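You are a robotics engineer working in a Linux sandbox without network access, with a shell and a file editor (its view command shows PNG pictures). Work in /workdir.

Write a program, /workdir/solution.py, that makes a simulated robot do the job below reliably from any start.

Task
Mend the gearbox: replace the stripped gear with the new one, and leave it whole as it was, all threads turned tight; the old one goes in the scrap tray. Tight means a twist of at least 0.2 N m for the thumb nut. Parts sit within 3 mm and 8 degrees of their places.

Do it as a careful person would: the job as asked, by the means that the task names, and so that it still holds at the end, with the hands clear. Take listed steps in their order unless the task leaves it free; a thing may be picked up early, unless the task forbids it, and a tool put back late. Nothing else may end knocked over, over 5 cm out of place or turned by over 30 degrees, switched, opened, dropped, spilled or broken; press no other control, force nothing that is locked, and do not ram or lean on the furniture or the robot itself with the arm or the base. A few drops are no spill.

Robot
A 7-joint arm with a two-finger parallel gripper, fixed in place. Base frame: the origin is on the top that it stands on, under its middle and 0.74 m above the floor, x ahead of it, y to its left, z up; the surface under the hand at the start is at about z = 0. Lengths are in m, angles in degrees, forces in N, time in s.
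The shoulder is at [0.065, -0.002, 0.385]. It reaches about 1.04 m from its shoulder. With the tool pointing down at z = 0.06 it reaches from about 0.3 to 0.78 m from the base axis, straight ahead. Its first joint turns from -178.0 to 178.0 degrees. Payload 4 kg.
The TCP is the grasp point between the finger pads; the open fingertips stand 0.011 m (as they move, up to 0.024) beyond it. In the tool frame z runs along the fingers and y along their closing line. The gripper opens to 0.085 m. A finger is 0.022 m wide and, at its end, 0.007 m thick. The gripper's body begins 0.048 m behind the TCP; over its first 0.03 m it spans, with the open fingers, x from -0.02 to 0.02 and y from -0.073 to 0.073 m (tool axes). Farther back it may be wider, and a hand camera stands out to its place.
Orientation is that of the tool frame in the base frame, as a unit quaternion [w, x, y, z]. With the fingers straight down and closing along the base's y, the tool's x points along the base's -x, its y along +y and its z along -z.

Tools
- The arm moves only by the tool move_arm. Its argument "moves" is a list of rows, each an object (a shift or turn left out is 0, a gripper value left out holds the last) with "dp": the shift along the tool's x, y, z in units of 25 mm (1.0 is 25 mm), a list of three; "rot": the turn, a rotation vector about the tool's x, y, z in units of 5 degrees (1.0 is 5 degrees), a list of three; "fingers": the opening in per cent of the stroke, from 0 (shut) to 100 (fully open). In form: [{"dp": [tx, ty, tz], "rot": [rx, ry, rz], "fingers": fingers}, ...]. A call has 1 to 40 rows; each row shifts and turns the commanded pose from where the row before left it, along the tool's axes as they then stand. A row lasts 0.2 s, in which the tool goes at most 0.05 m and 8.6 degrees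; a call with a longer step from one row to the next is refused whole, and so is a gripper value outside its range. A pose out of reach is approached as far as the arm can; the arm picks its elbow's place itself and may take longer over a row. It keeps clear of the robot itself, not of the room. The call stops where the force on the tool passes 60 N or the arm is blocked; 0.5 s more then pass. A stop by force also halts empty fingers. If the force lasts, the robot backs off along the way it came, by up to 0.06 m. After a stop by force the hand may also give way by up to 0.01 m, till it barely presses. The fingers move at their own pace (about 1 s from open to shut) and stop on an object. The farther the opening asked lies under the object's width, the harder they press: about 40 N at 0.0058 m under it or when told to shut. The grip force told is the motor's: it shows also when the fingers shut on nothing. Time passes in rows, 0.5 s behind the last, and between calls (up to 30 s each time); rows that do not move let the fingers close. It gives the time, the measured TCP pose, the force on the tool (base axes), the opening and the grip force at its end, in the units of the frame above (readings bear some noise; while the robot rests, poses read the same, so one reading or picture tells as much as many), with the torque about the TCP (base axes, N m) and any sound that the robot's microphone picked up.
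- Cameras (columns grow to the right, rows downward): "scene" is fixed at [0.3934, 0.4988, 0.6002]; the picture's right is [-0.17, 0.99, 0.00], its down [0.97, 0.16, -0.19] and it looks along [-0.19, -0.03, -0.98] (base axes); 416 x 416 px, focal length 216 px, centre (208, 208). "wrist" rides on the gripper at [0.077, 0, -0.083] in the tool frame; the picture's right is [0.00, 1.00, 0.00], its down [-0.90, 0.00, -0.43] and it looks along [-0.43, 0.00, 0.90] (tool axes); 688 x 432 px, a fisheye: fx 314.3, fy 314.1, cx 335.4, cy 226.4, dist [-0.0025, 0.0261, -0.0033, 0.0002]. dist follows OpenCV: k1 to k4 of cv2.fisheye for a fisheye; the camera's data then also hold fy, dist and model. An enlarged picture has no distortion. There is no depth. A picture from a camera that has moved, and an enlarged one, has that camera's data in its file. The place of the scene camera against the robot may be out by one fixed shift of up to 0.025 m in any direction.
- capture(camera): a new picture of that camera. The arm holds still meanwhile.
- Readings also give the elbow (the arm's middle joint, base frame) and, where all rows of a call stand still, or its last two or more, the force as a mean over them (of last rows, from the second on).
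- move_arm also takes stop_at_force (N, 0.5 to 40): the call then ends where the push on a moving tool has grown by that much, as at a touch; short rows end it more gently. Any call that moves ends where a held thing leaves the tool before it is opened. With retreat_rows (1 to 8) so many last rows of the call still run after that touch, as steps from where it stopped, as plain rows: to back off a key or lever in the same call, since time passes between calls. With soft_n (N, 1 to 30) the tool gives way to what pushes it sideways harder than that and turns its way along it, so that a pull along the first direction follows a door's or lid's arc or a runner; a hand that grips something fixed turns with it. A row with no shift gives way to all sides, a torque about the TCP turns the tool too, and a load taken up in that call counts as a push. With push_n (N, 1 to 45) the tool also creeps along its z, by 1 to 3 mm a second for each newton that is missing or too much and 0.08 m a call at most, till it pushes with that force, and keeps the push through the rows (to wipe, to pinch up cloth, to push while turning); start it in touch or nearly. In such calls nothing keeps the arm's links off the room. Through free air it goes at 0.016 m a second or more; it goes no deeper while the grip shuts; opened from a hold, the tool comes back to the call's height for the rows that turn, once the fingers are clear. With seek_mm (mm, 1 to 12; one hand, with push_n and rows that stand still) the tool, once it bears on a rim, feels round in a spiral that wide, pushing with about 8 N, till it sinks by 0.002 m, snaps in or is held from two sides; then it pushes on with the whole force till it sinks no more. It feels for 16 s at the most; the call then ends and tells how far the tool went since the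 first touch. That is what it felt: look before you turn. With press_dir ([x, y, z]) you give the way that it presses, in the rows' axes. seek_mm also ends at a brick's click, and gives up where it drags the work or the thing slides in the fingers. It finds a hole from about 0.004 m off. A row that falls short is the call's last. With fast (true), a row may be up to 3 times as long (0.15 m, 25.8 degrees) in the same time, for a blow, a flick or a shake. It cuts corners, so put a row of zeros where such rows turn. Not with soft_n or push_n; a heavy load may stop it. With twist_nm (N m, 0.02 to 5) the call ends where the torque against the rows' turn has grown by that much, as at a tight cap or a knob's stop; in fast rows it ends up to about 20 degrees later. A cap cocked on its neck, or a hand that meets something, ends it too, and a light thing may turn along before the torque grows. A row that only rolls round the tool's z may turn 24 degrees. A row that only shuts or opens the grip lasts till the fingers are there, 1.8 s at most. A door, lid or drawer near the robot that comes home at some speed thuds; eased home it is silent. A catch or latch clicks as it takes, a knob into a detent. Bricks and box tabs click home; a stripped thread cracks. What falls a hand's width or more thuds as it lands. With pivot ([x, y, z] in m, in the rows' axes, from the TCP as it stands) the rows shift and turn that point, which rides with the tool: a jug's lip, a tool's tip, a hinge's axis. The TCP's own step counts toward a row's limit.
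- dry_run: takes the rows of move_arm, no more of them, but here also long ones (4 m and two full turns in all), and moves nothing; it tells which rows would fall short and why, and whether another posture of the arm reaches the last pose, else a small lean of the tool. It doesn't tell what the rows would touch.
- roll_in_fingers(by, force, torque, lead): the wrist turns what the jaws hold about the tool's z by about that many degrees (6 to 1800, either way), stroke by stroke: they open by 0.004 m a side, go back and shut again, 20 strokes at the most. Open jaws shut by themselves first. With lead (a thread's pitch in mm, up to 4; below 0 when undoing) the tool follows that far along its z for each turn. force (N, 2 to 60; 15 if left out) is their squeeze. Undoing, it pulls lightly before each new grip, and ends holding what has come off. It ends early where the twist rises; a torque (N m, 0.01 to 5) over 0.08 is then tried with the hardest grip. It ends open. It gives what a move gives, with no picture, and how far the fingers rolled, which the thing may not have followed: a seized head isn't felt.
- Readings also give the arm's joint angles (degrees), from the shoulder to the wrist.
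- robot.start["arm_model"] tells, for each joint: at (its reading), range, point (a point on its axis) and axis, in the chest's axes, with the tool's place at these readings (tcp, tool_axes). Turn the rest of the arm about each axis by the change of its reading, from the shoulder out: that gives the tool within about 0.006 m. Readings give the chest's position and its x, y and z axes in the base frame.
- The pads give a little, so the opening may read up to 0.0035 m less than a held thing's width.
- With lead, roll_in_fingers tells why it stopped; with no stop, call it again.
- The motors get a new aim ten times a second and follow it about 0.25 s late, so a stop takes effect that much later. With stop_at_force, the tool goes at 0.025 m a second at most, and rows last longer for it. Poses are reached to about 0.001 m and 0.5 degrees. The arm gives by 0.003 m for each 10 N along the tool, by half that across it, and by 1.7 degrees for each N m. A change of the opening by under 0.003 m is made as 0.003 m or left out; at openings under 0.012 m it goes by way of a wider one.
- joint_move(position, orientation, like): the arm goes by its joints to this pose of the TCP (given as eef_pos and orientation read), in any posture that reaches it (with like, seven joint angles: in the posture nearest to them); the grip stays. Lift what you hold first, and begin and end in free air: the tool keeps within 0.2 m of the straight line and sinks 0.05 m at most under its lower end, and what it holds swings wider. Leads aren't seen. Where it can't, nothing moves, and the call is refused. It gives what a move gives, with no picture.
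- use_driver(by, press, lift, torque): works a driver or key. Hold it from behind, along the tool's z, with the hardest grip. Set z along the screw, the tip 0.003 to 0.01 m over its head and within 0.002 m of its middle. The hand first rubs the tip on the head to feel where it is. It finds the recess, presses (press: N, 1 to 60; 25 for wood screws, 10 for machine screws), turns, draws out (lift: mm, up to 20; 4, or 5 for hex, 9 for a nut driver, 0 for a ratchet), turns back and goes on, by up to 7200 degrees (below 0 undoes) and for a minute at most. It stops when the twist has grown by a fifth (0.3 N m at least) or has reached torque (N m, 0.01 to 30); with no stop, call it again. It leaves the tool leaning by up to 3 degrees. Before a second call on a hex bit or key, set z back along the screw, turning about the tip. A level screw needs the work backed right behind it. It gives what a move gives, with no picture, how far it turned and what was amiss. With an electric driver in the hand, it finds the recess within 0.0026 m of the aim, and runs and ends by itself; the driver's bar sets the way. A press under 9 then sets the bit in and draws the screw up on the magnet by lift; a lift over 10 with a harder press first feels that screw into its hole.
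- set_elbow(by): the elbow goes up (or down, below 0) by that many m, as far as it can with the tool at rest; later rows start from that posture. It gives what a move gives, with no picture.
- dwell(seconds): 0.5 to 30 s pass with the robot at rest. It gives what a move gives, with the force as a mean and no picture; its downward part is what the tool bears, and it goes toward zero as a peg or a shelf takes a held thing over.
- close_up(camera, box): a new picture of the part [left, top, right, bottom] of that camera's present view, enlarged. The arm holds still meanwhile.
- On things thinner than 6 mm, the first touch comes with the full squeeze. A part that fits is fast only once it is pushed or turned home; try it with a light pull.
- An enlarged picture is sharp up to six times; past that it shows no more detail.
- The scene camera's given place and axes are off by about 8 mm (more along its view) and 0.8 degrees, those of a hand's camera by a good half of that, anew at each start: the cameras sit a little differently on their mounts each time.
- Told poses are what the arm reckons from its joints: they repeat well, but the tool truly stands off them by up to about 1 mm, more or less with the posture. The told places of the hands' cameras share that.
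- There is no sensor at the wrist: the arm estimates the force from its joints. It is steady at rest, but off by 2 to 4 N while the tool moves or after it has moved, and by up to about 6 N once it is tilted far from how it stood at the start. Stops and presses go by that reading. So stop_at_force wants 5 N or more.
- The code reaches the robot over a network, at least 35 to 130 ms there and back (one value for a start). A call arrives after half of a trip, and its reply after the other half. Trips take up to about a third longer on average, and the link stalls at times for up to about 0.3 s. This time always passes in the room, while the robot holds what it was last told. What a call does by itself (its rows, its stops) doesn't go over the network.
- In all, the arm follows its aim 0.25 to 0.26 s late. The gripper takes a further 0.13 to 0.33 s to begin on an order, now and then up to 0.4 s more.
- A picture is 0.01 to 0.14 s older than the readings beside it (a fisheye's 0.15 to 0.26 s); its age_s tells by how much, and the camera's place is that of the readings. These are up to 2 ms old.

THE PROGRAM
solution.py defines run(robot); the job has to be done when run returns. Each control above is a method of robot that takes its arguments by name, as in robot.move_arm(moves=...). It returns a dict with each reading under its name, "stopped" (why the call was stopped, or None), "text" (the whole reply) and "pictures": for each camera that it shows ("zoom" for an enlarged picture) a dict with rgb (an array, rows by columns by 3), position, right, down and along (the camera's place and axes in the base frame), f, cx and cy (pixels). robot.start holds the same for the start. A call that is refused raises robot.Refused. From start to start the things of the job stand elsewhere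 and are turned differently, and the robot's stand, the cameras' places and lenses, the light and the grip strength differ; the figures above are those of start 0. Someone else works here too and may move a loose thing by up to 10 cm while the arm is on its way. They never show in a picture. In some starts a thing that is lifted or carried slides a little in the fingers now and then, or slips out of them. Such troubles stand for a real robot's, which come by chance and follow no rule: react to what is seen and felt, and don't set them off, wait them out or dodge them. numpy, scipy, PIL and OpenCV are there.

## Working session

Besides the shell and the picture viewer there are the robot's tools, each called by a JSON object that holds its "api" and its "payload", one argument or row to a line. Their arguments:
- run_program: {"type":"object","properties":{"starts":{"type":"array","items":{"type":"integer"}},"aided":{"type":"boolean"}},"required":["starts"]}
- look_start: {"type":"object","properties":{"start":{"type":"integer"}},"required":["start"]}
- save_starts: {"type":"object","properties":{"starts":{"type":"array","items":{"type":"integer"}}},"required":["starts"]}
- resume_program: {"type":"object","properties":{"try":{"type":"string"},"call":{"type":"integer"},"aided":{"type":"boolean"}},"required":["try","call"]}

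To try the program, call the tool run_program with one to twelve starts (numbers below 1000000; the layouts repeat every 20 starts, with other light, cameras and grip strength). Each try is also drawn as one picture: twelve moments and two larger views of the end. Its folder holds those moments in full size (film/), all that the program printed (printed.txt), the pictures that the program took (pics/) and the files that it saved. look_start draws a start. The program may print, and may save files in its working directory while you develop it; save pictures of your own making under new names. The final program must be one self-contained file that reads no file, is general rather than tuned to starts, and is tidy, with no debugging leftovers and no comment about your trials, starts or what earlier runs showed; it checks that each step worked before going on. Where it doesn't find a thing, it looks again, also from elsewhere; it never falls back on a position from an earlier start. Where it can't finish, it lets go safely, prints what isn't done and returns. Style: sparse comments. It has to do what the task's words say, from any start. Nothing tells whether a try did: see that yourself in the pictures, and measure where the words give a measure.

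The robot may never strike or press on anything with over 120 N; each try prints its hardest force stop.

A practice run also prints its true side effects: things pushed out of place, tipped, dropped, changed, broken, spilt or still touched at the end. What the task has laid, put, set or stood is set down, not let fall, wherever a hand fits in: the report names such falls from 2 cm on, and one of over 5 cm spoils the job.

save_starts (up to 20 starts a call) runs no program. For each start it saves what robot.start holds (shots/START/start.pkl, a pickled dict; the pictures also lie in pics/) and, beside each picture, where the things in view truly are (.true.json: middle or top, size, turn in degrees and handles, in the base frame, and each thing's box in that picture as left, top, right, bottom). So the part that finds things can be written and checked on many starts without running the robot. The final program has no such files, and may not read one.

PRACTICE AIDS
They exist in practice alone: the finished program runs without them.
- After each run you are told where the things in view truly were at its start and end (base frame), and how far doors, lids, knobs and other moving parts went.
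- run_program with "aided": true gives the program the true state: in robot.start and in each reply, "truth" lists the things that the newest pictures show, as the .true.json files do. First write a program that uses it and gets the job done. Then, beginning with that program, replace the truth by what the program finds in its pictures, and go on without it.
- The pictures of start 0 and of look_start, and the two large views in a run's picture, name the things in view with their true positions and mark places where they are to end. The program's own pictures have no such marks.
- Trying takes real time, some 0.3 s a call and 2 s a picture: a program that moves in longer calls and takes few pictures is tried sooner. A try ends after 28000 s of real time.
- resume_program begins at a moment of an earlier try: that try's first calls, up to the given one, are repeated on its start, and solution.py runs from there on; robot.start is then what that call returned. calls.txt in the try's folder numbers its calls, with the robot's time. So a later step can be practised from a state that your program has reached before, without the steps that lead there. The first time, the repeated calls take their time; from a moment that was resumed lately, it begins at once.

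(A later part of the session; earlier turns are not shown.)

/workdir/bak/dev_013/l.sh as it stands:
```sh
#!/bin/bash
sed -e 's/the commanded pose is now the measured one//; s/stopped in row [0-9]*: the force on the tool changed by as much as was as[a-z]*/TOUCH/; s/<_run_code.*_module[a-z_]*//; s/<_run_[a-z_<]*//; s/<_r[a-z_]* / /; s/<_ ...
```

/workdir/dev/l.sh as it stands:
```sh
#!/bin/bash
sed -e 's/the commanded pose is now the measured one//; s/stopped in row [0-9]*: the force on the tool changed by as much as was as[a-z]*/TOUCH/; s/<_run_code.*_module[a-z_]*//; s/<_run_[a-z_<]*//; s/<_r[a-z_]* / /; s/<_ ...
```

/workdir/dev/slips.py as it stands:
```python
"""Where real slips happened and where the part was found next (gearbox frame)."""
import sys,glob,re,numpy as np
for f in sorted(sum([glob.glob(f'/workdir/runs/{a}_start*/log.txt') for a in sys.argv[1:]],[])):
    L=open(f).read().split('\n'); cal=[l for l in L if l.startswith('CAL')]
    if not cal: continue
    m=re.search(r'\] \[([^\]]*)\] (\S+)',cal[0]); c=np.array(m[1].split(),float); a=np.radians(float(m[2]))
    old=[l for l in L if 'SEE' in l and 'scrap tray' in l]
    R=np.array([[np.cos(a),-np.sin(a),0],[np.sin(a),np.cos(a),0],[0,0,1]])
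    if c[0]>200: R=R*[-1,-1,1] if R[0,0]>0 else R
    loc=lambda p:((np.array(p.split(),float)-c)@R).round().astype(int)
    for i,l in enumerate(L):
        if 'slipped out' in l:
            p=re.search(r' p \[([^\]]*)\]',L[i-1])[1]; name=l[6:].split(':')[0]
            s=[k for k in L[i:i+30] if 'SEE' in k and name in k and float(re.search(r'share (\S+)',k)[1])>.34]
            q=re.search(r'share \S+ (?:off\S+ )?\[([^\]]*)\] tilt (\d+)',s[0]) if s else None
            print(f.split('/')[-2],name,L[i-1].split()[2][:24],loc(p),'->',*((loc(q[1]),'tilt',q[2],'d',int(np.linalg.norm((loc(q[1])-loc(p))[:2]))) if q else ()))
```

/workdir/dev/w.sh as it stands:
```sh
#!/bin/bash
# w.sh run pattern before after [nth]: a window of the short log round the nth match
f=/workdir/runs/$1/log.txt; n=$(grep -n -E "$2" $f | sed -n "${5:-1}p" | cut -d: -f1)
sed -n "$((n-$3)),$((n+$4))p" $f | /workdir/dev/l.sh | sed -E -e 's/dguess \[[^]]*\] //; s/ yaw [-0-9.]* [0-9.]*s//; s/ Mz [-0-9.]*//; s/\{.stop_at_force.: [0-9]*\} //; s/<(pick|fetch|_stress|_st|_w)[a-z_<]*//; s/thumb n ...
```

{"api": "run_program", "payload": {
  "starts": [200,201,202,203,204,205,206,207,208,209,210,211]
}}

```text
start 200: the program ran to its end; ended at 864 s after 373 calls; force stops 0; side effects: none; picture: runs/028_start200/film.png
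truly, at the start (base frame, m): new gear middle [0.114, 0.255, 0.025], turned 3.0 degrees; black gear middle [0.301, 0.335, 0.064], turned -135.0 degrees; blue gear middle [0.273, 0.307, 0.061], turned -132.0 degrees; encoder disc middle [0.273, 0.307, 0.077], turned -135.0 degrees; bearing bridge middle [0.301, 0.335, 0.093], turned -135.0 degrees; thumb nut middle [0.362, 0.396, 0.097], turned -135.0 degrees; thumb nut middle [0.24, 0.274, 0.097], turned -135.0 degrees; stripped gear middle [0.33, 0.363, 0.059], turned -135.0 degrees; scrap top [0.528, 0.491, 0.004], turned -135.0 degrees
truly, at the end (base frame, m): new gear middle [0.329, 0.363, 0.059], turned 3.0 degrees; black gear middle [0.301, 0.335, 0.064], turned -135.0 degrees; blue gear middle [0.273, 0.307, 0.061], turned -130.0 degrees; encoder disc middle [0.273, 0.307, 0.077], turned -135.0 degrees; bearing bridge middle [0.301, 0.336, 0.092], turned -135.0 degrees; thumb nut middle [0.362, 0.396, 0.097], turned -145.0 degrees; thumb nut middle [0.24, 0.274, 0.097], turned -141.0 degrees; stripped gear middle [0.528, 0.491, 0.029], turned -135.0 degrees; scrap top [0.528, 0.491, 0.004], turned -135.0 degrees; leaflet middle [0.552, 0.123, 0.133], turned -137.0 degrees
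thumb nut: it slipped out of the fingers
The gearbox is mended.

start 201: the program ran to its end; ended at 917 s after 419 calls; force stops 0; side effects: none; picture: runs/028_start201/film.png
truly, at the start (base frame, m): new gear middle [0.352, -0.15, 0.025], turned 95.0 degrees; black gear middle [0.45, -0.076, 0.064], turned -180.0 degrees; blue gear middle [0.41, -0.076, 0.061], turned -177.0 degrees; encoder disc middle [0.41, -0.076, 0.077], turned 180.0 degrees; bearing bridge middle [0.45, -0.076, 0.093], turned 180.0 degrees; thumb nut middle [0.536, -0.076, 0.097], turned 180.0 degrees; thumb nut middle [0.364, -0.076, 0.097], turned 180.0 degrees; stripped gear middle [0.49, -0.076, 0.059], turned 180.0 degrees; scrap top [0.72, -0.126, 0.004], turned 180.0 degrees; leaflet middle [0.553, -0.307, 0.133], turned -180.0 degrees; scrap tray middle [0.72, -0.126, 0.014], turned 180.0 degrees
truly, at the end (base frame, m): new gear middle [0.49, -0.076, 0.059], turned 35.0 degrees; black gear middle [0.45, -0.076, 0.064], turned -180.0 degrees; blue gear middle [0.41, -0.076, 0.061], turned -176.0 degrees; encoder disc middle [0.41, -0.076, 0.077], turned 177.0 degrees; bearing bridge middle [0.45, -0.076, 0.092], turned 180.0 degrees; thumb nut middle [0.536, -0.076, 0.097], turned 100.0 degrees; thumb nut middle [0.364, -0.076, 0.097], turned 172.0 degrees; stripped gear middle [0.72, -0.126, 0.029], turned 176.0 degrees; scrap top [0.72, -0.126, 0.004], turned 180.0 degrees; leaflet middle [0.553, -0.307, 0.133], turned -180.0 degrees; scrap tray middle [0.72, -0.126, 0.014], turned 180.0 degrees
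encoder disc: the arm didn't get there: out of reach
The gearbox is mended.

start 202: the program ran to its end; ended at 805 s after 357 calls; force stops 0; side effects: none; picture: runs/028_start202/film.png
truly, at the start (base frame, m): new gear middle [0.404, 0.149, 0.025], turned 106.0 degrees; black gear middle [0.372, 0.264, 0.064], turned -135.0 degrees; blue gear middle [0.344, 0.236, 0.061], turned -132.0 degrees; bearing bridge middle [0.372, 0.264, 0.093], turned -135.0 degrees; thumb nut middle [0.433, 0.325, 0.097], turned -135.0 degrees; thumb nut middle [0.311, 0.204, 0.097], turned -135.0 degrees; stripped gear middle [0.4, 0.293, 0.059], turned -135.0 degrees; scrap top [0.598, 0.42, 0.004], turned -135.0 degrees
truly, at the end (base frame, m): new gear middle [0.4, 0.293, 0.059], turned 106.0 degrees; black gear middle [0.372, 0.265, 0.064], turned -135.0 degrees; blue gear middle [0.344, 0.236, 0.061], turned -132.0 degrees; encoder disc middle [0.344, 0.236, 0.077], turned -135.0 degrees; bearing bridge middle [0.372, 0.265, 0.092], turned -135.0 degrees; thumb nut middle [0.433, 0.325, 0.097], turned -142.0 degrees; thumb nut middle [0.311, 0.204, 0.097], turned -143.0 degrees; stripped gear middle [0.598, 0.42, 0.029], turned -135.0 degrees; scrap top [0.598, 0.42, 0.004], turned -135.0 degrees; leaflet middle [0.537, 0.046, 0.133], turned -136.0 degrees; scrap tray middle [0.598, 0.42, 0.014], turned -135.0 degrees
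The gearbox is mended.

start 203: the program ran to its end; ended at 1116 s after 502 calls; force stops 0; side effects: none; picture: runs/028_start203/film.png
truly, at the start (base frame, m): new gear middle [0.292, -0.745, 0.025], turned -80.0 degrees; black gear middle [0.126, -0.5, 0.064], turned -90.0 degrees; blue gear middle [0.126, -0.54, 0.061], turned -87.0 degrees; encoder disc middle [0.126, -0.54, 0.077], turned -90.0 degrees; bearing bridge middle [0.126, -0.5, 0.093], turned -90.0 degrees; thumb nut middle [0.126, -0.414, 0.097], turned -90.0 degrees; thumb nut middle [0.126, -0.586, 0.097], turned -90.0 degrees; stripped gear middle [0.126, -0.46, 0.059], turned -90.0 degrees; scrap top [0.176, -0.23, 0.004], turned -90.0 degrees; leaflet middle [0.403, -0.416, 0.133], turned -82.0 degrees
truly, at the end (base frame, m): new gear middle [0.126, -0.46, 0.059], turned 144.0 degrees; black gear middle [0.126, -0.5, 0.064], turned -90.0 degrees; blue gear middle [0.126, -0.54, 0.061], turned -87.0 degrees; encoder disc middle [0.126, -0.54, 0.077], turned -90.0 degrees; bearing bridge middle [0.126, -0.5, 0.092], turned -90.0 degrees; thumb nut middle [0.126, -0.414, 0.097], turned 120.0 degrees; thumb nut middle [0.126, -0.586, 0.097], turned 50.0 degrees; stripped gear middle [0.176, -0.23, 0.029], turned -94.0 degrees; scrap top [0.176, -0.23, 0.004], turned -90.0 degrees; leaflet middle [0.403, -0.416, 0.133], turned -82.0 degrees
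thumb nut: it slipped out of the fingers
new gear: it slipped out of the fingers
thumb nut: the arm didn't get there: out of reach
The gearbox is mended.

start 204: the program ran to its end; ended at 922 s after 403 calls; force stops 0; side effects: none; picture: runs/028_start204/film.png
truly, at the start (base frame, m): new gear middle [0.218, -0.799, 0.025], turned -171.0 degrees; black gear middle [0.126, -0.5, 0.064], turned -90.0 degrees; blue gear middle [0.126, -0.54, 0.061], turned -87.0 degrees; encoder disc middle [0.126, -0.54, 0.077], turned -90.0 degrees; bearing bridge middle [0.126, -0.5, 0.093], turned -90.0 degrees; thumb nut middle [0.126, -0.414, 0.097], turned -90.0 degrees; thumb nut middle [0.126, -0.586, 0.097], turned -90.0 degrees; stripped gear middle [0.126, -0.46, 0.059], turned -90.0 degrees; scrap top [0.176, -0.23, 0.004], turned -90.0 degrees; leaflet middle [0.398, -0.415, 0.133], turned -104.0 degrees; scrap tray middle [0.176, -0.23, 0.014], turned -90.0 degrees
truly, at the end (base frame, m): new gear middle [0.126, -0.46, 0.059], turned -152.0 degrees; black gear middle [0.126, -0.5, 0.064], turned -91.0 degrees; encoder disc middle [0.126, -0.54, 0.077], turned -95.0 degrees; bearing bridge middle [0.126, -0.5, 0.092], turned -90.0 degrees; thumb nut middle [0.126, -0.414, 0.097], turned -100.0 degrees; thumb nut middle [0.126, -0.586, 0.097], turned -93.0 degrees; stripped gear middle [0.176, -0.23, 0.029], turned -90.0 degrees; scrap top [0.176, -0.23, 0.004], turned -90.0 degrees; leaflet middle [0.398, -0.415, 0.133], turned -104.0 degrees
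bridge: it slipped out of the fingers
The gearbox is mended.

start 205: the program ran to its end; ended at 866 s after 365 calls; force stops 0; side effects: none; picture: runs/028_start205/film.png
truly, at the start (base frame, m): new gear middle [0.124, -0.681, 0.025], turned 153.0 degrees; black gear middle [0.126, -0.5, 0.064], turned -90.0 degrees; blue gear middle [0.126, -0.54, 0.061], turned -87.0 degrees; encoder disc middle [0.126, -0.54, 0.077], turned -90.0 degrees; bearing bridge middle [0.126, -0.5, 0.093], turned -90.0 degrees; thumb nut middle [0.126, -0.414, 0.097], turned -90.0 degrees; thumb nut middle [0.126, -0.586, 0.097], turned -90.0 degrees; stripped gear middle [0.126, -0.46, 0.059], turned -90.0 degrees; scrap top [0.176, -0.23, 0.004], turned -90.0 degrees; scrap tray middle [0.176, -0.23, 0.014], turned -90.0 degrees; leaflet middle [0.394, -0.552, 0.133], turned -78.0 degrees
truly, at the end (base frame, m): new gear middle [0.126, -0.46, 0.059], turned 153.0 degrees; black gear middle [0.126, -0.5, 0.064], turned -90.0 degrees; blue gear middle [0.126, -0.54, 0.061], turned -87.0 degrees; encoder disc middle [0.126, -0.54, 0.077], turned -90.0 degrees; bearing bridge middle [0.126, -0.5, 0.092], turned -90.0 degrees; thumb nut middle [0.126, -0.414, 0.097], turned -98.0 degrees; thumb nut middle [0.126, -0.586, 0.097], turned -80.0 degrees; stripped gear middle [0.176, -0.23, 0.029], turned -91.0 degrees; scrap top [0.176, -0.23, 0.004], turned -90.0 degrees
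The gearbox is mended.

start 206: the program ran to its end; ended at 825 s after 358 calls; force stops 0; side effects: none; picture: runs/028_start206/film.png
truly, at the start (base frame, m): new gear middle [0.448, -0.165, 0.025], turned 138.0 degrees; black gear middle [0.45, -0.076, 0.064], turned -180.0 degrees; blue gear middle [0.41, -0.076, 0.061], turned -177.0 degrees; encoder disc middle [0.41, -0.076, 0.077], turned 180.0 degrees; bearing bridge middle [0.45, -0.076, 0.093], turned 180.0 degrees; thumb nut middle [0.536, -0.076, 0.097], turned 180.0 degrees; thumb nut middle [0.364, -0.076, 0.097], turned 180.0 degrees; stripped gear middle [0.49, -0.076, 0.059], turned 180.0 degrees; scrap top [0.72, -0.126, 0.004], turned 180.0 degrees; leaflet middle [0.369, -0.388, 0.133], turned 175.0 degrees
truly, at the end (base frame, m): new gear middle [0.49, -0.076, 0.059], turned 138.0 degrees; black gear middle [0.45, -0.076, 0.064], turned -179.0 degrees; blue gear middle [0.41, -0.076, 0.061], turned -177.0 degrees; encoder disc middle [0.41, -0.076, 0.077], turned 180.0 degrees; bearing bridge middle [0.45, -0.076, 0.092], turned 180.0 degrees; thumb nut middle [0.536, -0.076, 0.097], turned 177.0 degrees; thumb nut middle [0.364, -0.076, 0.097], turned 172.0 degrees; stripped gear middle [0.72, -0.126, 0.029], turned 180.0 degrees; scrap top [0.72, -0.126, 0.004], turned -180.0 degrees; leaflet middle [0.369, -0.388, 0.133], turned 175.0 degrees; scrap tray middle [0.72, -0.126, 0.014], turned -180.0 degrees
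The gearbox is mended.

start 207: the program ran to its end; ended at 831 s after 357 calls; force stops 0; side effects: none; picture: runs/028_start207/film.png
truly, at the start (base frame, m): new gear middle [0.048, -0.632, 0.025], turned 72.0 degrees; black gear middle [0.126, -0.5, 0.064], turned -90.0 degrees; blue gear middle [0.126, -0.54, 0.061], turned -87.0 degrees; encoder disc middle [0.126, -0.54, 0.077], turned -90.0 degrees; bearing bridge middle [0.126, -0.5, 0.093], turned -90.0 degrees; thumb nut middle [0.126, -0.414, 0.097], turned -90.0 degrees; thumb nut middle [0.126, -0.586, 0.097], turned -90.0 degrees; stripped gear middle [0.126, -0.46, 0.059], turned -90.0 degrees; scrap top [0.223, -0.494, 0.004], turned -94.0 degrees; leaflet middle [0.437, -0.471, 0.133], turned -85.0 degrees; scrap tray middle [0.223, -0.494, 0.014], turned -94.0 degrees
truly, at the end (base frame, m): new gear middle [0.126, -0.46, 0.059], turned 73.0 degrees; black gear middle [0.126, -0.5, 0.064], turned -89.0 degrees; blue gear middle [0.126, -0.54, 0.061], turned -87.0 degrees; encoder disc middle [0.126, -0.54, 0.077], turned -89.0 degrees; bearing bridge middle [0.126, -0.5, 0.092], turned -90.0 degrees; thumb nut middle [0.126, -0.414, 0.097], turned -91.0 degrees; thumb nut middle [0.126, -0.586, 0.097], turned -100.0 degrees; stripped gear middle [0.226, -0.494, 0.029], turned -90.0 degrees; scrap top [0.223, -0.494, 0.004], turned -94.0 degrees; scrap tray middle [0.223, -0.494, 0.014], turned -94.0 degrees; leaflet middle [0.437, -0.471, 0.133], turned -85.0 degrees
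The gearbox is mended.

start 208: the program ran to its end; ended at 963 s after 408 calls; force stops 0; side effects: none; picture: runs/028_start208/film.png
truly, at the start (base frame, m): new gear middle [0.109, -0.793, 0.025], turned 61.0 degrees; black gear middle [0.126, -0.5, 0.064], turned -90.0 degrees; blue gear middle [0.126, -0.54, 0.061], turned -87.0 degrees; encoder disc middle [0.126, -0.54, 0.077], turned -90.0 degrees; bearing bridge middle [0.126, -0.5, 0.093], turned -90.0 degrees; thumb nut middle [0.126, -0.414, 0.097], turned -90.0 degrees; thumb nut middle [0.126, -0.586, 0.097], turned -90.0 degrees; stripped gear middle [0.126, -0.46, 0.059], turned -90.0 degrees; scrap top [0.176, -0.23, 0.004], turned -90.0 degrees; scrap tray middle [0.176, -0.23, 0.014], turned -90.0 degrees; leaflet middle [0.398, -0.46, 0.133], turned -81.0 degrees
truly, at the end (base frame, m): new gear middle [0.126, -0.46, 0.059], turned 95.0 degrees; black gear middle [0.126, -0.5, 0.064], turned -90.0 degrees; blue gear middle [0.126, -0.54, 0.061], turned -87.0 degrees; encoder disc middle [0.126, -0.54, 0.077], turned -90.0 degrees; bearing bridge middle [0.126, -0.5, 0.092], turned -90.0 degrees; thumb nut middle [0.126, -0.414, 0.097], turned -167.0 degrees; thumb nut middle [0.126, -0.586, 0.097], turned -40.0 degrees; stripped gear middle [0.175, -0.23, 0.029], turned -90.0 degrees; scrap top [0.176, -0.23, 0.004], turned -90.0 degrees; leaflet middle [0.398, -0.46, 0.133], turned -81.0 degrees
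The gearbox is mended.

start 209: the program ran to its end; ended at 839 s after 361 calls; force stops 0; side effects: none; picture: runs/028_start209/film.png
truly, at the start (base frame, m): new gear middle [0.072, -0.716, 0.025], turned 70.0 degrees; black gear middle [0.126, -0.5, 0.064], turned -90.0 degrees; blue gear middle [0.126, -0.54, 0.061], turned -87.0 degrees; encoder disc middle [0.126, -0.54, 0.077], turned -90.0 degrees; bearing bridge middle [0.126, -0.5, 0.093], turned -90.0 degrees; thumb nut middle [0.126, -0.414, 0.097], turned -90.0 degrees; thumb nut middle [0.126, -0.586, 0.097], turned -90.0 degrees; stripped gear middle [0.126, -0.46, 0.059], turned -90.0 degrees; scrap top [0.176, -0.23, 0.004], turned -90.0 degrees; scrap tray middle [0.176, -0.23, 0.014], turned -90.0 degrees
truly, at the end (base frame, m): new gear middle [0.126, -0.46, 0.059], turned 75.0 degrees; black gear middle [0.126, -0.5, 0.064], turned -90.0 degrees; blue gear middle [0.126, -0.54, 0.061], turned -87.0 degrees; encoder disc middle [0.126, -0.54, 0.077], turned -90.0 degrees; bearing bridge middle [0.126, -0.5, 0.092], turned -90.0 degrees; thumb nut middle [0.126, -0.414, 0.097], turned -94.0 degrees; thumb nut middle [0.126, -0.586, 0.097], turned -96.0 degrees; stripped gear middle [0.176, -0.23, 0.029], turned -90.0 degrees; scrap top [0.176, -0.23, 0.004], turned -90.0 degrees; leaflet middle [0.421, -0.398, 0.133], turned -95.0 degrees
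The gearbox is mended.

start 210: the program ran to its end; ended at 824 s after 364 calls; force stops 0; side effects: none; picture: runs/028_start210/film.png
truly, at the start (base frame, m): new gear middle [0.39, -0.18, 0.025], turned 59.0 degrees; black gear middle [0.45, -0.076, 0.064], turned -180.0 degrees; blue gear middle [0.41, -0.076, 0.061], turned -177.0 degrees; encoder disc middle [0.41, -0.076, 0.077], turned 180.0 degrees; bearing bridge middle [0.45, -0.076, 0.093], turned 180.0 degrees; thumb nut middle [0.536, -0.076, 0.097], turned 180.0 degrees; thumb nut middle [0.364, -0.076, 0.097], turned 180.0 degrees; stripped gear middle [0.49, -0.076, 0.059], turned 180.0 degrees; scrap top [0.72, -0.126, 0.004], turned 180.0 degrees; leaflet middle [0.489, -0.345, 0.133], turned -179.0 degrees; scrap tray middle [0.72, -0.126, 0.014], turned 180.0 degrees
truly, at the end (base frame, m): new gear middle [0.49, -0.076, 0.059], turned 59.0 degrees; black gear middle [0.45, -0.076, 0.064], turned -180.0 degrees; blue gear middle [0.41, -0.076, 0.061], turned -177.0 degrees; encoder disc middle [0.41, -0.076, 0.077], turned 180.0 degrees; bearing bridge middle [0.45, -0.076, 0.092], turned -180.0 degrees; thumb nut middle [0.536, -0.076, 0.097], turned 170.0 degrees; thumb nut middle [0.364, -0.076, 0.097], turned 102.0 degrees; stripped gear middle [0.72, -0.125, 0.029], turned -176.0 degrees; scrap top [0.72, -0.126, 0.004], turned -180.0 degrees; leaflet middle [0.489, -0.345, 0.133], turned -179.0 degrees; scrap tray middle [0.72, -0.126, 0.014], turned -180.0 degrees
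bridge: it slipped out of the fingers
The gearbox is mended.

start 211: the program ran to its end; ended at 819 s after 351 calls; force stops 0; side effects: none; picture: runs/028_start211/film.png
truly, at the start (base frame, m): new gear middle [0.495, -0.175, 0.025], turned 172.0 degrees; black gear middle [0.45, -0.076, 0.064], turned -180.0 degrees; blue gear middle [0.41, -0.076, 0.061], turned -177.0 degrees; encoder disc middle [0.41, -0.076, 0.077], turned 180.0 degrees; bearing bridge middle [0.45, -0.076, 0.093], turned 180.0 degrees; thumb nut middle [0.536, -0.076, 0.097], turned 180.0 degrees; thumb nut middle [0.364, -0.076, 0.097], turned 180.0 degrees; stripped gear middle [0.49, -0.076, 0.059], turned 180.0 degrees; scrap top [0.72, -0.126, 0.004], turned 180.0 degrees
truly, at the end (base frame, m): new gear middle [0.49, -0.076, 0.059], turned 172.0 degrees; black gear middle [0.45, -0.076, 0.064], turned -180.0 degrees; blue gear middle [0.41, -0.076, 0.061], turned -177.0 degrees; encoder disc middle [0.41, -0.076, 0.077], turned -180.0 degrees; bearing bridge middle [0.45, -0.076, 0.092], turned 180.0 degrees; thumb nut middle [0.536, -0.076, 0.097], turned 168.0 degrees; thumb nut middle [0.364, -0.076, 0.097], turned 172.0 degrees; stripped gear middle [0.72, -0.126, 0.029], turned -179.0 degrees; scrap top [0.72, -0.126, 0.004], turned 180.0 degrees; leaflet middle [0.52, -0.351, 0.133], turned -171.0 degrees; scrap tray middle [0.72, -0.126, 0.014], turned 180.0 degrees
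The gearbox is mended.
```

```bash
cd /workdir; dev/w.sh 028_start201 "out of reach$" 9 8 1; echo; dev/w.sh 028_start203 "out of reach$" 9 6 1; echo;  dev/w.sh 028_start204 "slipped" 4 8 1; echo; dev/w.sh 028_start210 "slipped" 4 8 1; python3 dev/slips.py 012 013 021 028
```

```text
travel<hover<mount p [410 -77 146] F [0 1 0] gap 18 q [-15 32 -3 122 4 25 8] 
travel<hover<mount p [410 -76 137] F [1 1 1] gap 18 q [-14 33 -3 122 4 23 8] 
 SEE 27 inspect disc share 0.69 off0 [410 -76 108] tilt 1 0.2s
mount p [411 -76 123] F [1 0 1] gap 18 q [-14 35 -2 123 4 21 7] 
descend<mount p [410 -76 115] F [1 1 2] gap 18 q [-14 37 -2 123 4 19 7] TOUCH 
mount {'push_n': 8 'seek_mm': 4} p [410 -76 98] F [-7 6 10] gap 18 q [-14 39 -2 122 4 18 7] ['the tool went since the first touch:
descend<mount p [410 -76 97] F [-8 7 22] gap 18 q [-14 40 -2 123 4 16 7] 
grip<let_go<mount p [410 -76 97] F [0 2 1] gap 33 q [-14 39 -2 123 4 16 7] 
rise<let_go<mount p [414 -79 134] F [1 0 0] gap 33 q [-14 34 -2 122 4 22 8] 
PRINT disc: the arm didn't get there: out of reach
 SEE 29 spot disc share 0.27 off3FLOAT [385 -242 14] tilt 138 1.0s
 SEE 30 spot disc share 0.32 off3FLOAT [401 -251 24] tilt 112 1.1s
 SEE 31 spot disc share 0.31 off4FLOAT [410 -251 24] tilt 104 1.1s
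 SEE 32 spot disc share 0.07 off1FLOAT [644 -106 23] tilt 64 1.0s
 SEE 33 spot disc share 0.02 off0FLOAT [631 156 22] tilt 60 0.8s

pull<lift p [25 -402 145] F [-0 -2 -0] gap 26 q [-86 35 11 114 -13 31 18] 
travel<hover<mount p [125 -413 147] F [-0 -0 1] gap 26 q [-73 36 11 111 -12 33 11] 
 SEE 50 inspect nut share 0.54 off1 [125 -411 118] tilt 0 0.3s
mount p [126 -416 134] F [-0 -0 1] gap 26 q [-73 38 10 111 -12 31 11] 
descend<mount p [126 -415 127] F [-1 -0 3] gap 26 q [-73 39 10 111 -12 30 12] TOUCH 
mount {'push_n': 8 'seek_mm': 4} p [126 -414 122] F [-0 -6 8] gap 26 q [-74 39 9 112 -13 28 12] ['the tool went since the first to
descend<mount p [126 -414 122] F [-1 -3 16] gap 26 q [-74 39 9 112 -13 28 12] 
grip<screw_on<mount p [126 -414 122] F [-1 -1 1] gap 35 q [-74 39 9 112 -13 28 13] 
screw_on<mount p [125 -408 114] F [-1 -2 1] gap 35 q [-73 40 10 112 -13 29 12] 
PRINT nut: the arm didn't get there: out of reach
 SEE 52 spot nut share 0.61 off0 [126 -413 92] tilt 1 1.2s
travel<unscrew p [127 -414 151] F [-0 -0 0] gap 38 q [-72 36 12 111 -14 33 13] 
wind_up<unscrew p [127 -414 151] F [-0 -0 1] gap 34 q [-39 54 68 112 -61 60 -88] 

travel p [125 -499 157] F [-2 0 0] gap 52 q [-90 44 -13 92 13 45 -18] 
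pick p [125 -499 111] F [-1 0 0] gap 52 q [-90 48 -11 94 13 39 -18] 
grip<close_on p [125 -500 111] F [-1 0 0] gap 28 q [-90 48 -11 93 13 39 -18] 
pull<lift p [125 -499 145] F [-1 -0 -0] gap 0 q [-91 45 -13 93 13 43 -18] stopped in row 5: the held thing left the tool; the comm
PRINT bridge: it slipped out of the fingers
grip p [125 -499 145] F [-1 -0 -0] gap 40 q [-91 45 -13 93 13 43 -18] 
 SEE 16 spot bridge share 0.80 off0 [126 -500 85] tilt 0 1.1s
 SEE 17 spot bridge share 0.08 off6 [127 -166 12] tilt 87 1.1s
 SEE 18 spot bridge share 0.72 off0 [126 -500 85] tilt 1 3.2s
travel p [125 -500 157] F [-0 0 0] gap 52 q [-90 44 -13 92 12 45 -18] 
 SEE 19 confirm bridge share 0.60 off0 [126 -500 85] tilt 0 1.5s

pick p [452 93 27] F [0 -1 -1] gap 51 q [13 52 0 115 -1 12 -12] 
grip<close_on p [452 93 27] F [1 -2 -1] gap 27 q [13 52 0 115 -1 12 -12] 
pull<lift p [451 93 144] F [0 -1 -3] gap 27 q [14 35 1 114 -1 29 -12] 
travel<hover<mount p [451 42 145] F [-0 0 -1] gap 0 q [6 34 0 116 0 28 -5] stopped in row 3: the held thing left the tool; the com
PRINT bridge: it slipped out of the fingers
grip p [451 41 145] F [-0 2 -2] gap 40 q [6 34 0 116 0 28 -5] 
 SEE 31 spot bridge share 0.54 off0 [452 90 -3] tilt 1 1.7s
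travel p [452 90 142] F [-0 -1 -1] gap 52 q [13 36 0 113 0 30 -12] 
travel p [452 90 74.] F [0 -2 -2] gap 52 q [12 45 0 115 0 19 -12] 
 SEE 32 confirm bridge share 0.48 off0 [451 88 0] tilt 0 1.7s
travel p [451 89 72.] F [0 -0 -1] gap 52 q [13 45 0 115 0 19 -12] 
013_start12 blue gear rise<lift<pick<fetch<_ru [ -40 -180  123] -> [ -40 -180   -1] tilt 0 d 0
013_start15 thumb nut travel<hover<park<_run_c [-150  -40   86] -> [-150  -32    6] tilt 51 d 8
013_start16 new gear rise<lift<pick<fetch<_ru [ 45 -87 128] -> [ 42 -86   0] tilt 0 d 3
013_start16 thumb nut travel<hover<mount<_run_ [-87  -7 147] -> [-147 -233   -1] tilt 5 d 233
013_start16 thumb nut hover<park<fetch<_run_co [-172 -122   81] -> [-237  -50   -2] tilt 1 d 97
013_start16 thumb nut descend<park<fetch<_run_ [ -25 -105   40] ->
013_start3 thumb nut travel<hover<park<_run_c [ -90 -100  140] -> [-188 -150   -1] tilt 6 d 110
013_start3 thumb nut rise<lift<pick<fetch<_ru [-169 -159  149] -> [-179 -153   18] tilt 174 d 11
013_start4 thumb nut travel<hover<park<_run_c [ -90 -100  146] -> [-94 -86   0] tilt 2 d 14
013_start4 blue gear travel<hover<park<_run_c [ 119 -180  151] -> [ 132 -193   -1] tilt 0 d 18
013_start6 blue gear rise<lift<pick<fetch<_ru [-181 -180  114] -> [-185 -180   -1] tilt 0 d 4
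013_start7 thumb nut rise<lift<pick<fetch<_ru [174   0  54] -> [173  -1   0] tilt 2 d 1
021_start101 encoder disc pull<lift<pick<fetch<_w< [ 39   0 126] -> [39  0 70] tilt 0 d 0
028_start200 thumb nut pull<lift<pick<fetch<_w< [  51 -112   62] -> [  51 -114   -1] tilt 2 d 2
028_start203 thumb nut travel<hover<park<_w<_ru [128 -23 146] -> [124 -22  14] tilt 89 d 4
028_start203 new gear pull<lift<pick<fetch<_w< [ -39 -109  176] -> [ -39 -119   25] tilt 106 d 10
028_start204 bridge pull<lift<pick<fetch<_w< [ -1   0 145] -> [ 1  1 85] tilt 0 d 2
028_start210 bridge travel<hover<mount<_w<_r [   0 -118  146] -> [   0 -166   -4] tilt 1 d 48
```

```bash
cd /workdir; grep -n -B2 -A5 "seek_mm" runs/028_start203/log.txt | cut -c1-330 | sed 's/<_w<_run[a-z_<]*//'; echo; grep -h -A4 "seek_mm" runs/02[1-8]*/log.txt | dev/l.sh | sed -E 's/ q \[[^]]*\]//; s/Mz [-0-9.]*//; s/<mount[a-z_<]*//; s/^[0-9]+ [0-9]+ //; s/the tool went since the first touch//' | grep -v "^--" | cut -c1-150 | head -60
```

```text
319-328 640  mount  p [ 125.9 -500.5  147.1] F [1.2, -1.9, 0.6] Mz 0.02 gap 15.9 q [-75  44  11  93 -11  43   2]  
320-329 642  descend<mount {'stop_at_force': 8} p [ 126.3 -500.5  138.8] F [0.3, -0.6, -0.2] Mz 0.17 gap 15.9 q [-75  45  11  93 -11  42   2] stopped in row 4: the force on the tool changed by as much as was aske 
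321:330 653  mount {'push_n': 8, 'seek_mm': 4} p [ 125.8 -499.5   95.1] F [-1.0, -0.7, 4.1] Mz -0.07 gap 15.9 q [-76  49   9  96 -13  35   4] stopped in row 3: it sank and bears again, or is held from two sides;  ['the tool went since the first touch: [-0.0003, 0.0007, 0.0]']
322-331 654  descend<mount {'stop_at_force': 12} p [ 125.9 -500.    95. ] F [-0.1, 0.0, 1.8] Mz 0.02 gap 15.9 q [-76  49  10  95 -13  36   3] stopped in row 2: the force on the tool changed by as much as was aske 
323-332 656  grip<let_go<mount  p [ 125.8 -499.9   95. ] F [0.7, -0.2, 1.2] Mz 0.04 gap 31.4 q [-76  49   9  95 -13  35   4]  
324-333 658  rise<let_go<mount  p [ 125.5 -498.9  139.6] F [-1.2, -1.2, 0.0] Mz -0.06 gap 31.4 q [-75  44  11  95 -12  41   3]  
325-  SEE 39 confirm black gear share 0.60 off0 [ 126.6 -500.    42.7] tilt 0 dguess [ 0.2 -0.3 -0.3] 0.1s
326-335 659  rise<travel<pick<fetch  p [ 125.5 -499.   143.8] F [-2.0, -0.9, -1.0] Mz 0.01 gap 31.4 q [-75  44  11  94 -12  41   3]  
--
381-390 748  mount  p [ 126.2 -416.3  134.6] F [-0.9, -0.5, 1.2] Mz 0.19 gap 26.6 q [-73  38  10 111 -12  31  11]  
382-391 750  descend<mount {'stop_at_force': 8} p [ 126.5 -415.3  127.2] F [-1.9, -0.6, 3.0] Mz 0.07 gap 26.6 q [-73  39  10 111 -12  30  12] stopped in row 4: the force on the tool changed by as much as was aske 
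383:392 767  mount {'push_n': 8, 'seek_mm': 4} p [ 126.3 -414.6  122.3] F [-0.6, -6.8, 8.3] Mz -0.05 gap 26.6 q [-74  39   9 112 -13  28  12]  ['the tool went since the first touch: [-0.0001, 0.0002, -0.0005]']
384-393 768  descend<mount {'stop_at_force': 12} p [ 126.4 -414.7  122.3] F [-1.1, -3.6, 16.4] Mz -0.04 gap 26.6 q [-74  39   9 112 -13  28  12]  
385-394 770  grip<screw_on<mount  p [ 126.4 -414.7  122.2] F [-1.2, -1.7, 1.5] Mz -0.02 gap 35.5 q [-74  39   9 112 -13  28  13]  
386-395 770  screw_on<mount  p [ 125.2 -408.7  114.8] F [-1.2, -2.0, 1.7] Mz 0.01 gap 35.2 q [-73  40  10 112 -13  29  12]  
387-PRINT thumb nut: the arm didn't get there: out of reach
388-396 772  rise<travel<overlook<search<pick<fetch<_w<_r  p [ 125.  -408.7  199.4] F [-1.3, -0.7, 1.5] Mz 0.04 gap 35.2 q [-70  30  14 109  -9  42   9]  

mount<_w {'push_n': 8, 'seek_mm': 4} p [125.6 -539.7 98.] F [0.2, -0.7, 2.7]  gap 18.0 stopped in row 3: it sank and bears again, or is held from two 
descend {'stop_at_force': 12} p [126. -540.2 97.9] F [1.5, -1.3, 2.0]  gap 18.0 TOUCH 
grip<let_go p [125.6 -539.6 97.7] F [0.6, -1.4, 0.4]  gap 33.6 
rise<let_go p [125.7 -538.7 142.2] F [0.9, 0.2, 0.4]  gap 33.6 
 SEE 32 confirm encoder disc share 0.77 off0 [125.5 -540.4 69.9] tilt 1 dguess [-0. 0.4 -0.1] ERR [-0.5 -0.3 -0.1] tilt 0 yaw -89.0 0.1s
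mount<_w {'push_n': 8, 'seek_mm': 4} p [126. -538.7 85.5] F [1.2, 0.2, 3.1]  gap 22.1 stopped in row 3: it sank and bears again, or is held from two s
descend {'stop_at_force': 12} p [126.1 -539.5 85.5] F [-0.1, 3.5, 12.4]  gap 22.1 
grip<let_go p [126. -539.2 85.4] F [0.0, 0.2, 1.0]  gap 37.9 
rise<let_go p [125.5 -539.6 124.7] F [-0.4, 0.5, 0.8]  gap 37.9 
 SEE 29 confirm blue gear share 0.66 off0 [125.5 -538.9 51.9] tilt 1 dguess [0. 0.4 -0.1] ERR [-0.5 1. -0.1] tilt 0 yaw -86.0 0.1s
mount<_w {'push_n': 8, 'seek_mm': 4} p [126.2 -539.1 98.3] F [0.3, 0.1, 1.3]  gap 18.0 stopped in row 3: it sank and bears again, or is held from two 
descend {'stop_at_force': 12} p [126.2 -539.2 98.3] F [0.3, 0.5, 1.8]  gap 18.0 TOUCH 
grip<let_go p [126.2 -539.2 98.2] F [0.4, 0.1, 1.3]  gap 33.6 
rise<let_go p [125.6 -539.4 142.8] F [-0.3, -1.0, 0.3]  gap 33.6 
 SEE 32 confirm encoder disc share 0.75 off0 [125.7 -539.7 70.1] tilt 0 dguess [0.2 -0.3 0.1] ERR [-0.3 0.4 0.1] tilt 0 yaw -90.0 0.1s
mount<_w {'push_n': 8, 'seek_mm': 4} p [126.3 -539.3 85.9] F [-0.2, 2.5, 2.0]  gap 22.0 stopped in row 3: it sank and bears again, or is held from two
descend {'stop_at_force': 12} p [126.4 -539.5 85.9] F [0.0, 2.5, 1.7]  gap 22.0 TOUCH 
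grip<let_go p [126.4 -539.4 85.8] F [0.0, 2.2, 1.1]  gap 37.9 
rise<let_go p [126.2 -538.8 130.8] F [-1.8, 0.8, 0.3]  gap 37.9 
 SEE 25 confirm blue gear share 0.62 off0 [126.3 -539.6 52.] tilt 1 dguess [-0.2 -0. 0.] ERR [0.3 0.3 0.] tilt 0 yaw -87.0 0.2s
mount<_w {'push_n': 8, 'seek_mm': 4} p [126.8 -586.4 123.4] F [-0.6, 2.7, -0.3]  gap 26.7 stopped in row 3: it sank and bears again, or is held from t
descend {'stop_at_force': 12} p [126.9 -586.8 123.4] F [-1.9, 7.2, 9.8]  gap 26.7 
grip<screw_on p [126.9 -586.8 123.4] F [-1.4, 2.7, -0.5]  gap 35.1 
screw_on p [127. -586.1 117.1] F [-1.3, 2.5, -0.8]  gap 35.1 
wind_up<screw_on p [126. -586.2 117.] F [-1.4, 1.5, -1.8]  gap 35.1 
mount<_w {'push_n': 8, 'seek_mm': 4} p [125.8 -540.2 85.4] F [1.5, -0.5, -0.9]  gap 22.0 stopped in row 3: it sank and bears again, or is held from tw
descend {'stop_at_force': 12} p [125.9 -540.2 85.4] F [-0.2, -1.2, 1.2]  gap 22.0 TOUCH 
grip<let_go p [126. -540.1 85.3] F [-0.1, -1.3, 0.7]  gap 37.4 
rise<let_go p [125.3 -539.6 129.9] F [0.5, 0.2, 1.1]  gap 37.4 
 SEE 25 confirm blue gear share 0.67 off0 [126. -540.3 51.9] tilt 1 dguess [-0.4 0.4 -0.1] ERR [-0.1 -0.3 -0.1] tilt 0 yaw -87.0 0.1s
mount<_w {'push_n': 8, 'seek_mm': 4} p [125.9 -541.3 98.4] F [0.9, 0.3, -0.2]  gap 18.0 stopped in row 3: it sank and bears again, or is held from two
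descend {'stop_at_force': 12} p [126. -541.2 98.4] F [0.8, 0.4, 0.1]  gap 18.0 TOUCH 
grip<let_go p [126. -541.2 98.3] F [0.8, 0.0, -0.7]  gap 33.6 
rise<let_go p [126. -541.4 143.1] F [-0.4, -1.1, -0.3]  gap 34.0 
 SEE 34 confirm encoder disc share 0.77 off0 [125.8 -540.7 69.8] tilt 1 dguess [0.2 -0. -0.2] ERR [-0.3 -0.7 -0.2] tilt 0 yaw -90.0 0.1s
mount<_w {'push_n': 8, 'seek_mm': 4} p [126. -540.5 99.3] F [-1.9, -3.1, 1.5]  gap 18.0 stopped in row 3: it sank and bears again, or is held from two
descend {'stop_at_force': 12} p [126. -540.7 99.4] F [-1.2, -2.3, 0.7]  gap 18.0 TOUCH 
grip<let_go p [126. -540.7 99.3] F [-1.2, -3.1, 0.1]  gap 33.6 
rise<let_go p [126.1 -540.4 144.8] F [-1.1, -0.7, -1.1]  gap 33.6 
 SEE 32 confirm encoder disc share 0.76 off0 [126.8 -540.5 70.1] tilt 1 dguess [0.6 -0. 0.1] ERR [0.8 -0.5 0.1] tilt 0 yaw -91.0 0.1s
_s {'push_n': 8, 'seek_mm': 4} p [535.7 -75.8 122.5] F [-2.4, 0.0, -1.3]  gap 26.6 stopped in row 3: it sank and bears again, or is held from two side
_s<descend {'stop_at_force': 12} p [535.6 -75.8 122.5] F [-4.1, 0.9, 6.5]  gap 26.6 
_s<grip<screw_on p [535.6 -75.8 122.4] F [-1.2, 0.6, -1.8]  gap 35.2 
_s<screw_on p [535.8 -74.9 118.1] F [-1.0, -0.1, -0.8]  gap 35.2 
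_s<wind_up<screw_on p [535.7 -75.6 117.5] F [-0.9, 1.8, -0.3]  gap 35.2 
_s {'push_n': 8, 'seek_mm': 4} p [272.1 306.3 98.] F [0.9, 0.0, 0.5]  gap 17.8 stopped in row 3: it sank and bears again, or is held from two sides; [
_s<descend {'stop_at_force': 12} p [272.4 306.5 97.9] F [-0.1, -0.3, 0.6]  gap 17.8 TOUCH 
_s<grip<let_go p [271.6 305.9 97.9] F [0.9, 0.7, 0.2]  gap 33.9 
_s<rise<let_go p [271.8 305.9 142.9] F [0.4, 0.5, -0.7]  gap 33.9 
 SEE 51 confirm encoder disc share 0.72 off0 [273.1 306.1 70.2] tilt 1 dguess [0.1 -0. 0.2] ERR [0.1 -0.9 0.2] tilt 0 yaw -135.0 0.1s
_s {'push_n': 8, 'seek_mm': 4} p [409.2 -76.4 98.9] F [0.5, 1.2, 1.5]  gap 18.0 stopped in row 3: it sank and bears again, or is held from two sides; 
_s<descend {'stop_at_force': 12} p [409.4 -76.2 98.9] F [-1.5, 0.0, 0.5]  gap 18.0 TOUCH 
_s<grip<let_go p [409.4 -76.2 98.8] F [-2.2, -0.3, -0.1]  gap 33.5 
_s<rise<let_go p [409.5 -76.6 143.7] F [-0.6, -0.7, -1.9]  gap 33.5 
 SEE 82 confirm encoder disc share 0.70 off0 [411.2 -76.7 69.9] tilt 0 dguess [-0. -0.6 -0.1] ERR [1.2 -0.7 -0.1] tilt 0 yaw -168.0 0.1s
_s {'push_n': 8, 'seek_mm': 4} p [310.3 202.9 121.7] F [-3.2, 1.5, 7.6]  gap 26.7 [': [0.0, 0.0, -0.0006]']
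_s<descend {'stop_at_force': 12} p [310.4 202.9 121.6] F [0.0, -2.2, 1.5]  gap 26.7 TOUCH 
_s<grip<screw_on p [310.4 202.9 121.6] F [0.8, -2.3, 1.1]  gap 35.2 
_s<screw_on p [311.3 203.1 122.7] F [-0.1, -2.1, 1.7]  gap 35.2 
_s<wind_up<screw_on p [311.6 203.5 122.3] F [0.9, -1.9, 0.2]  gap 35.2 
```

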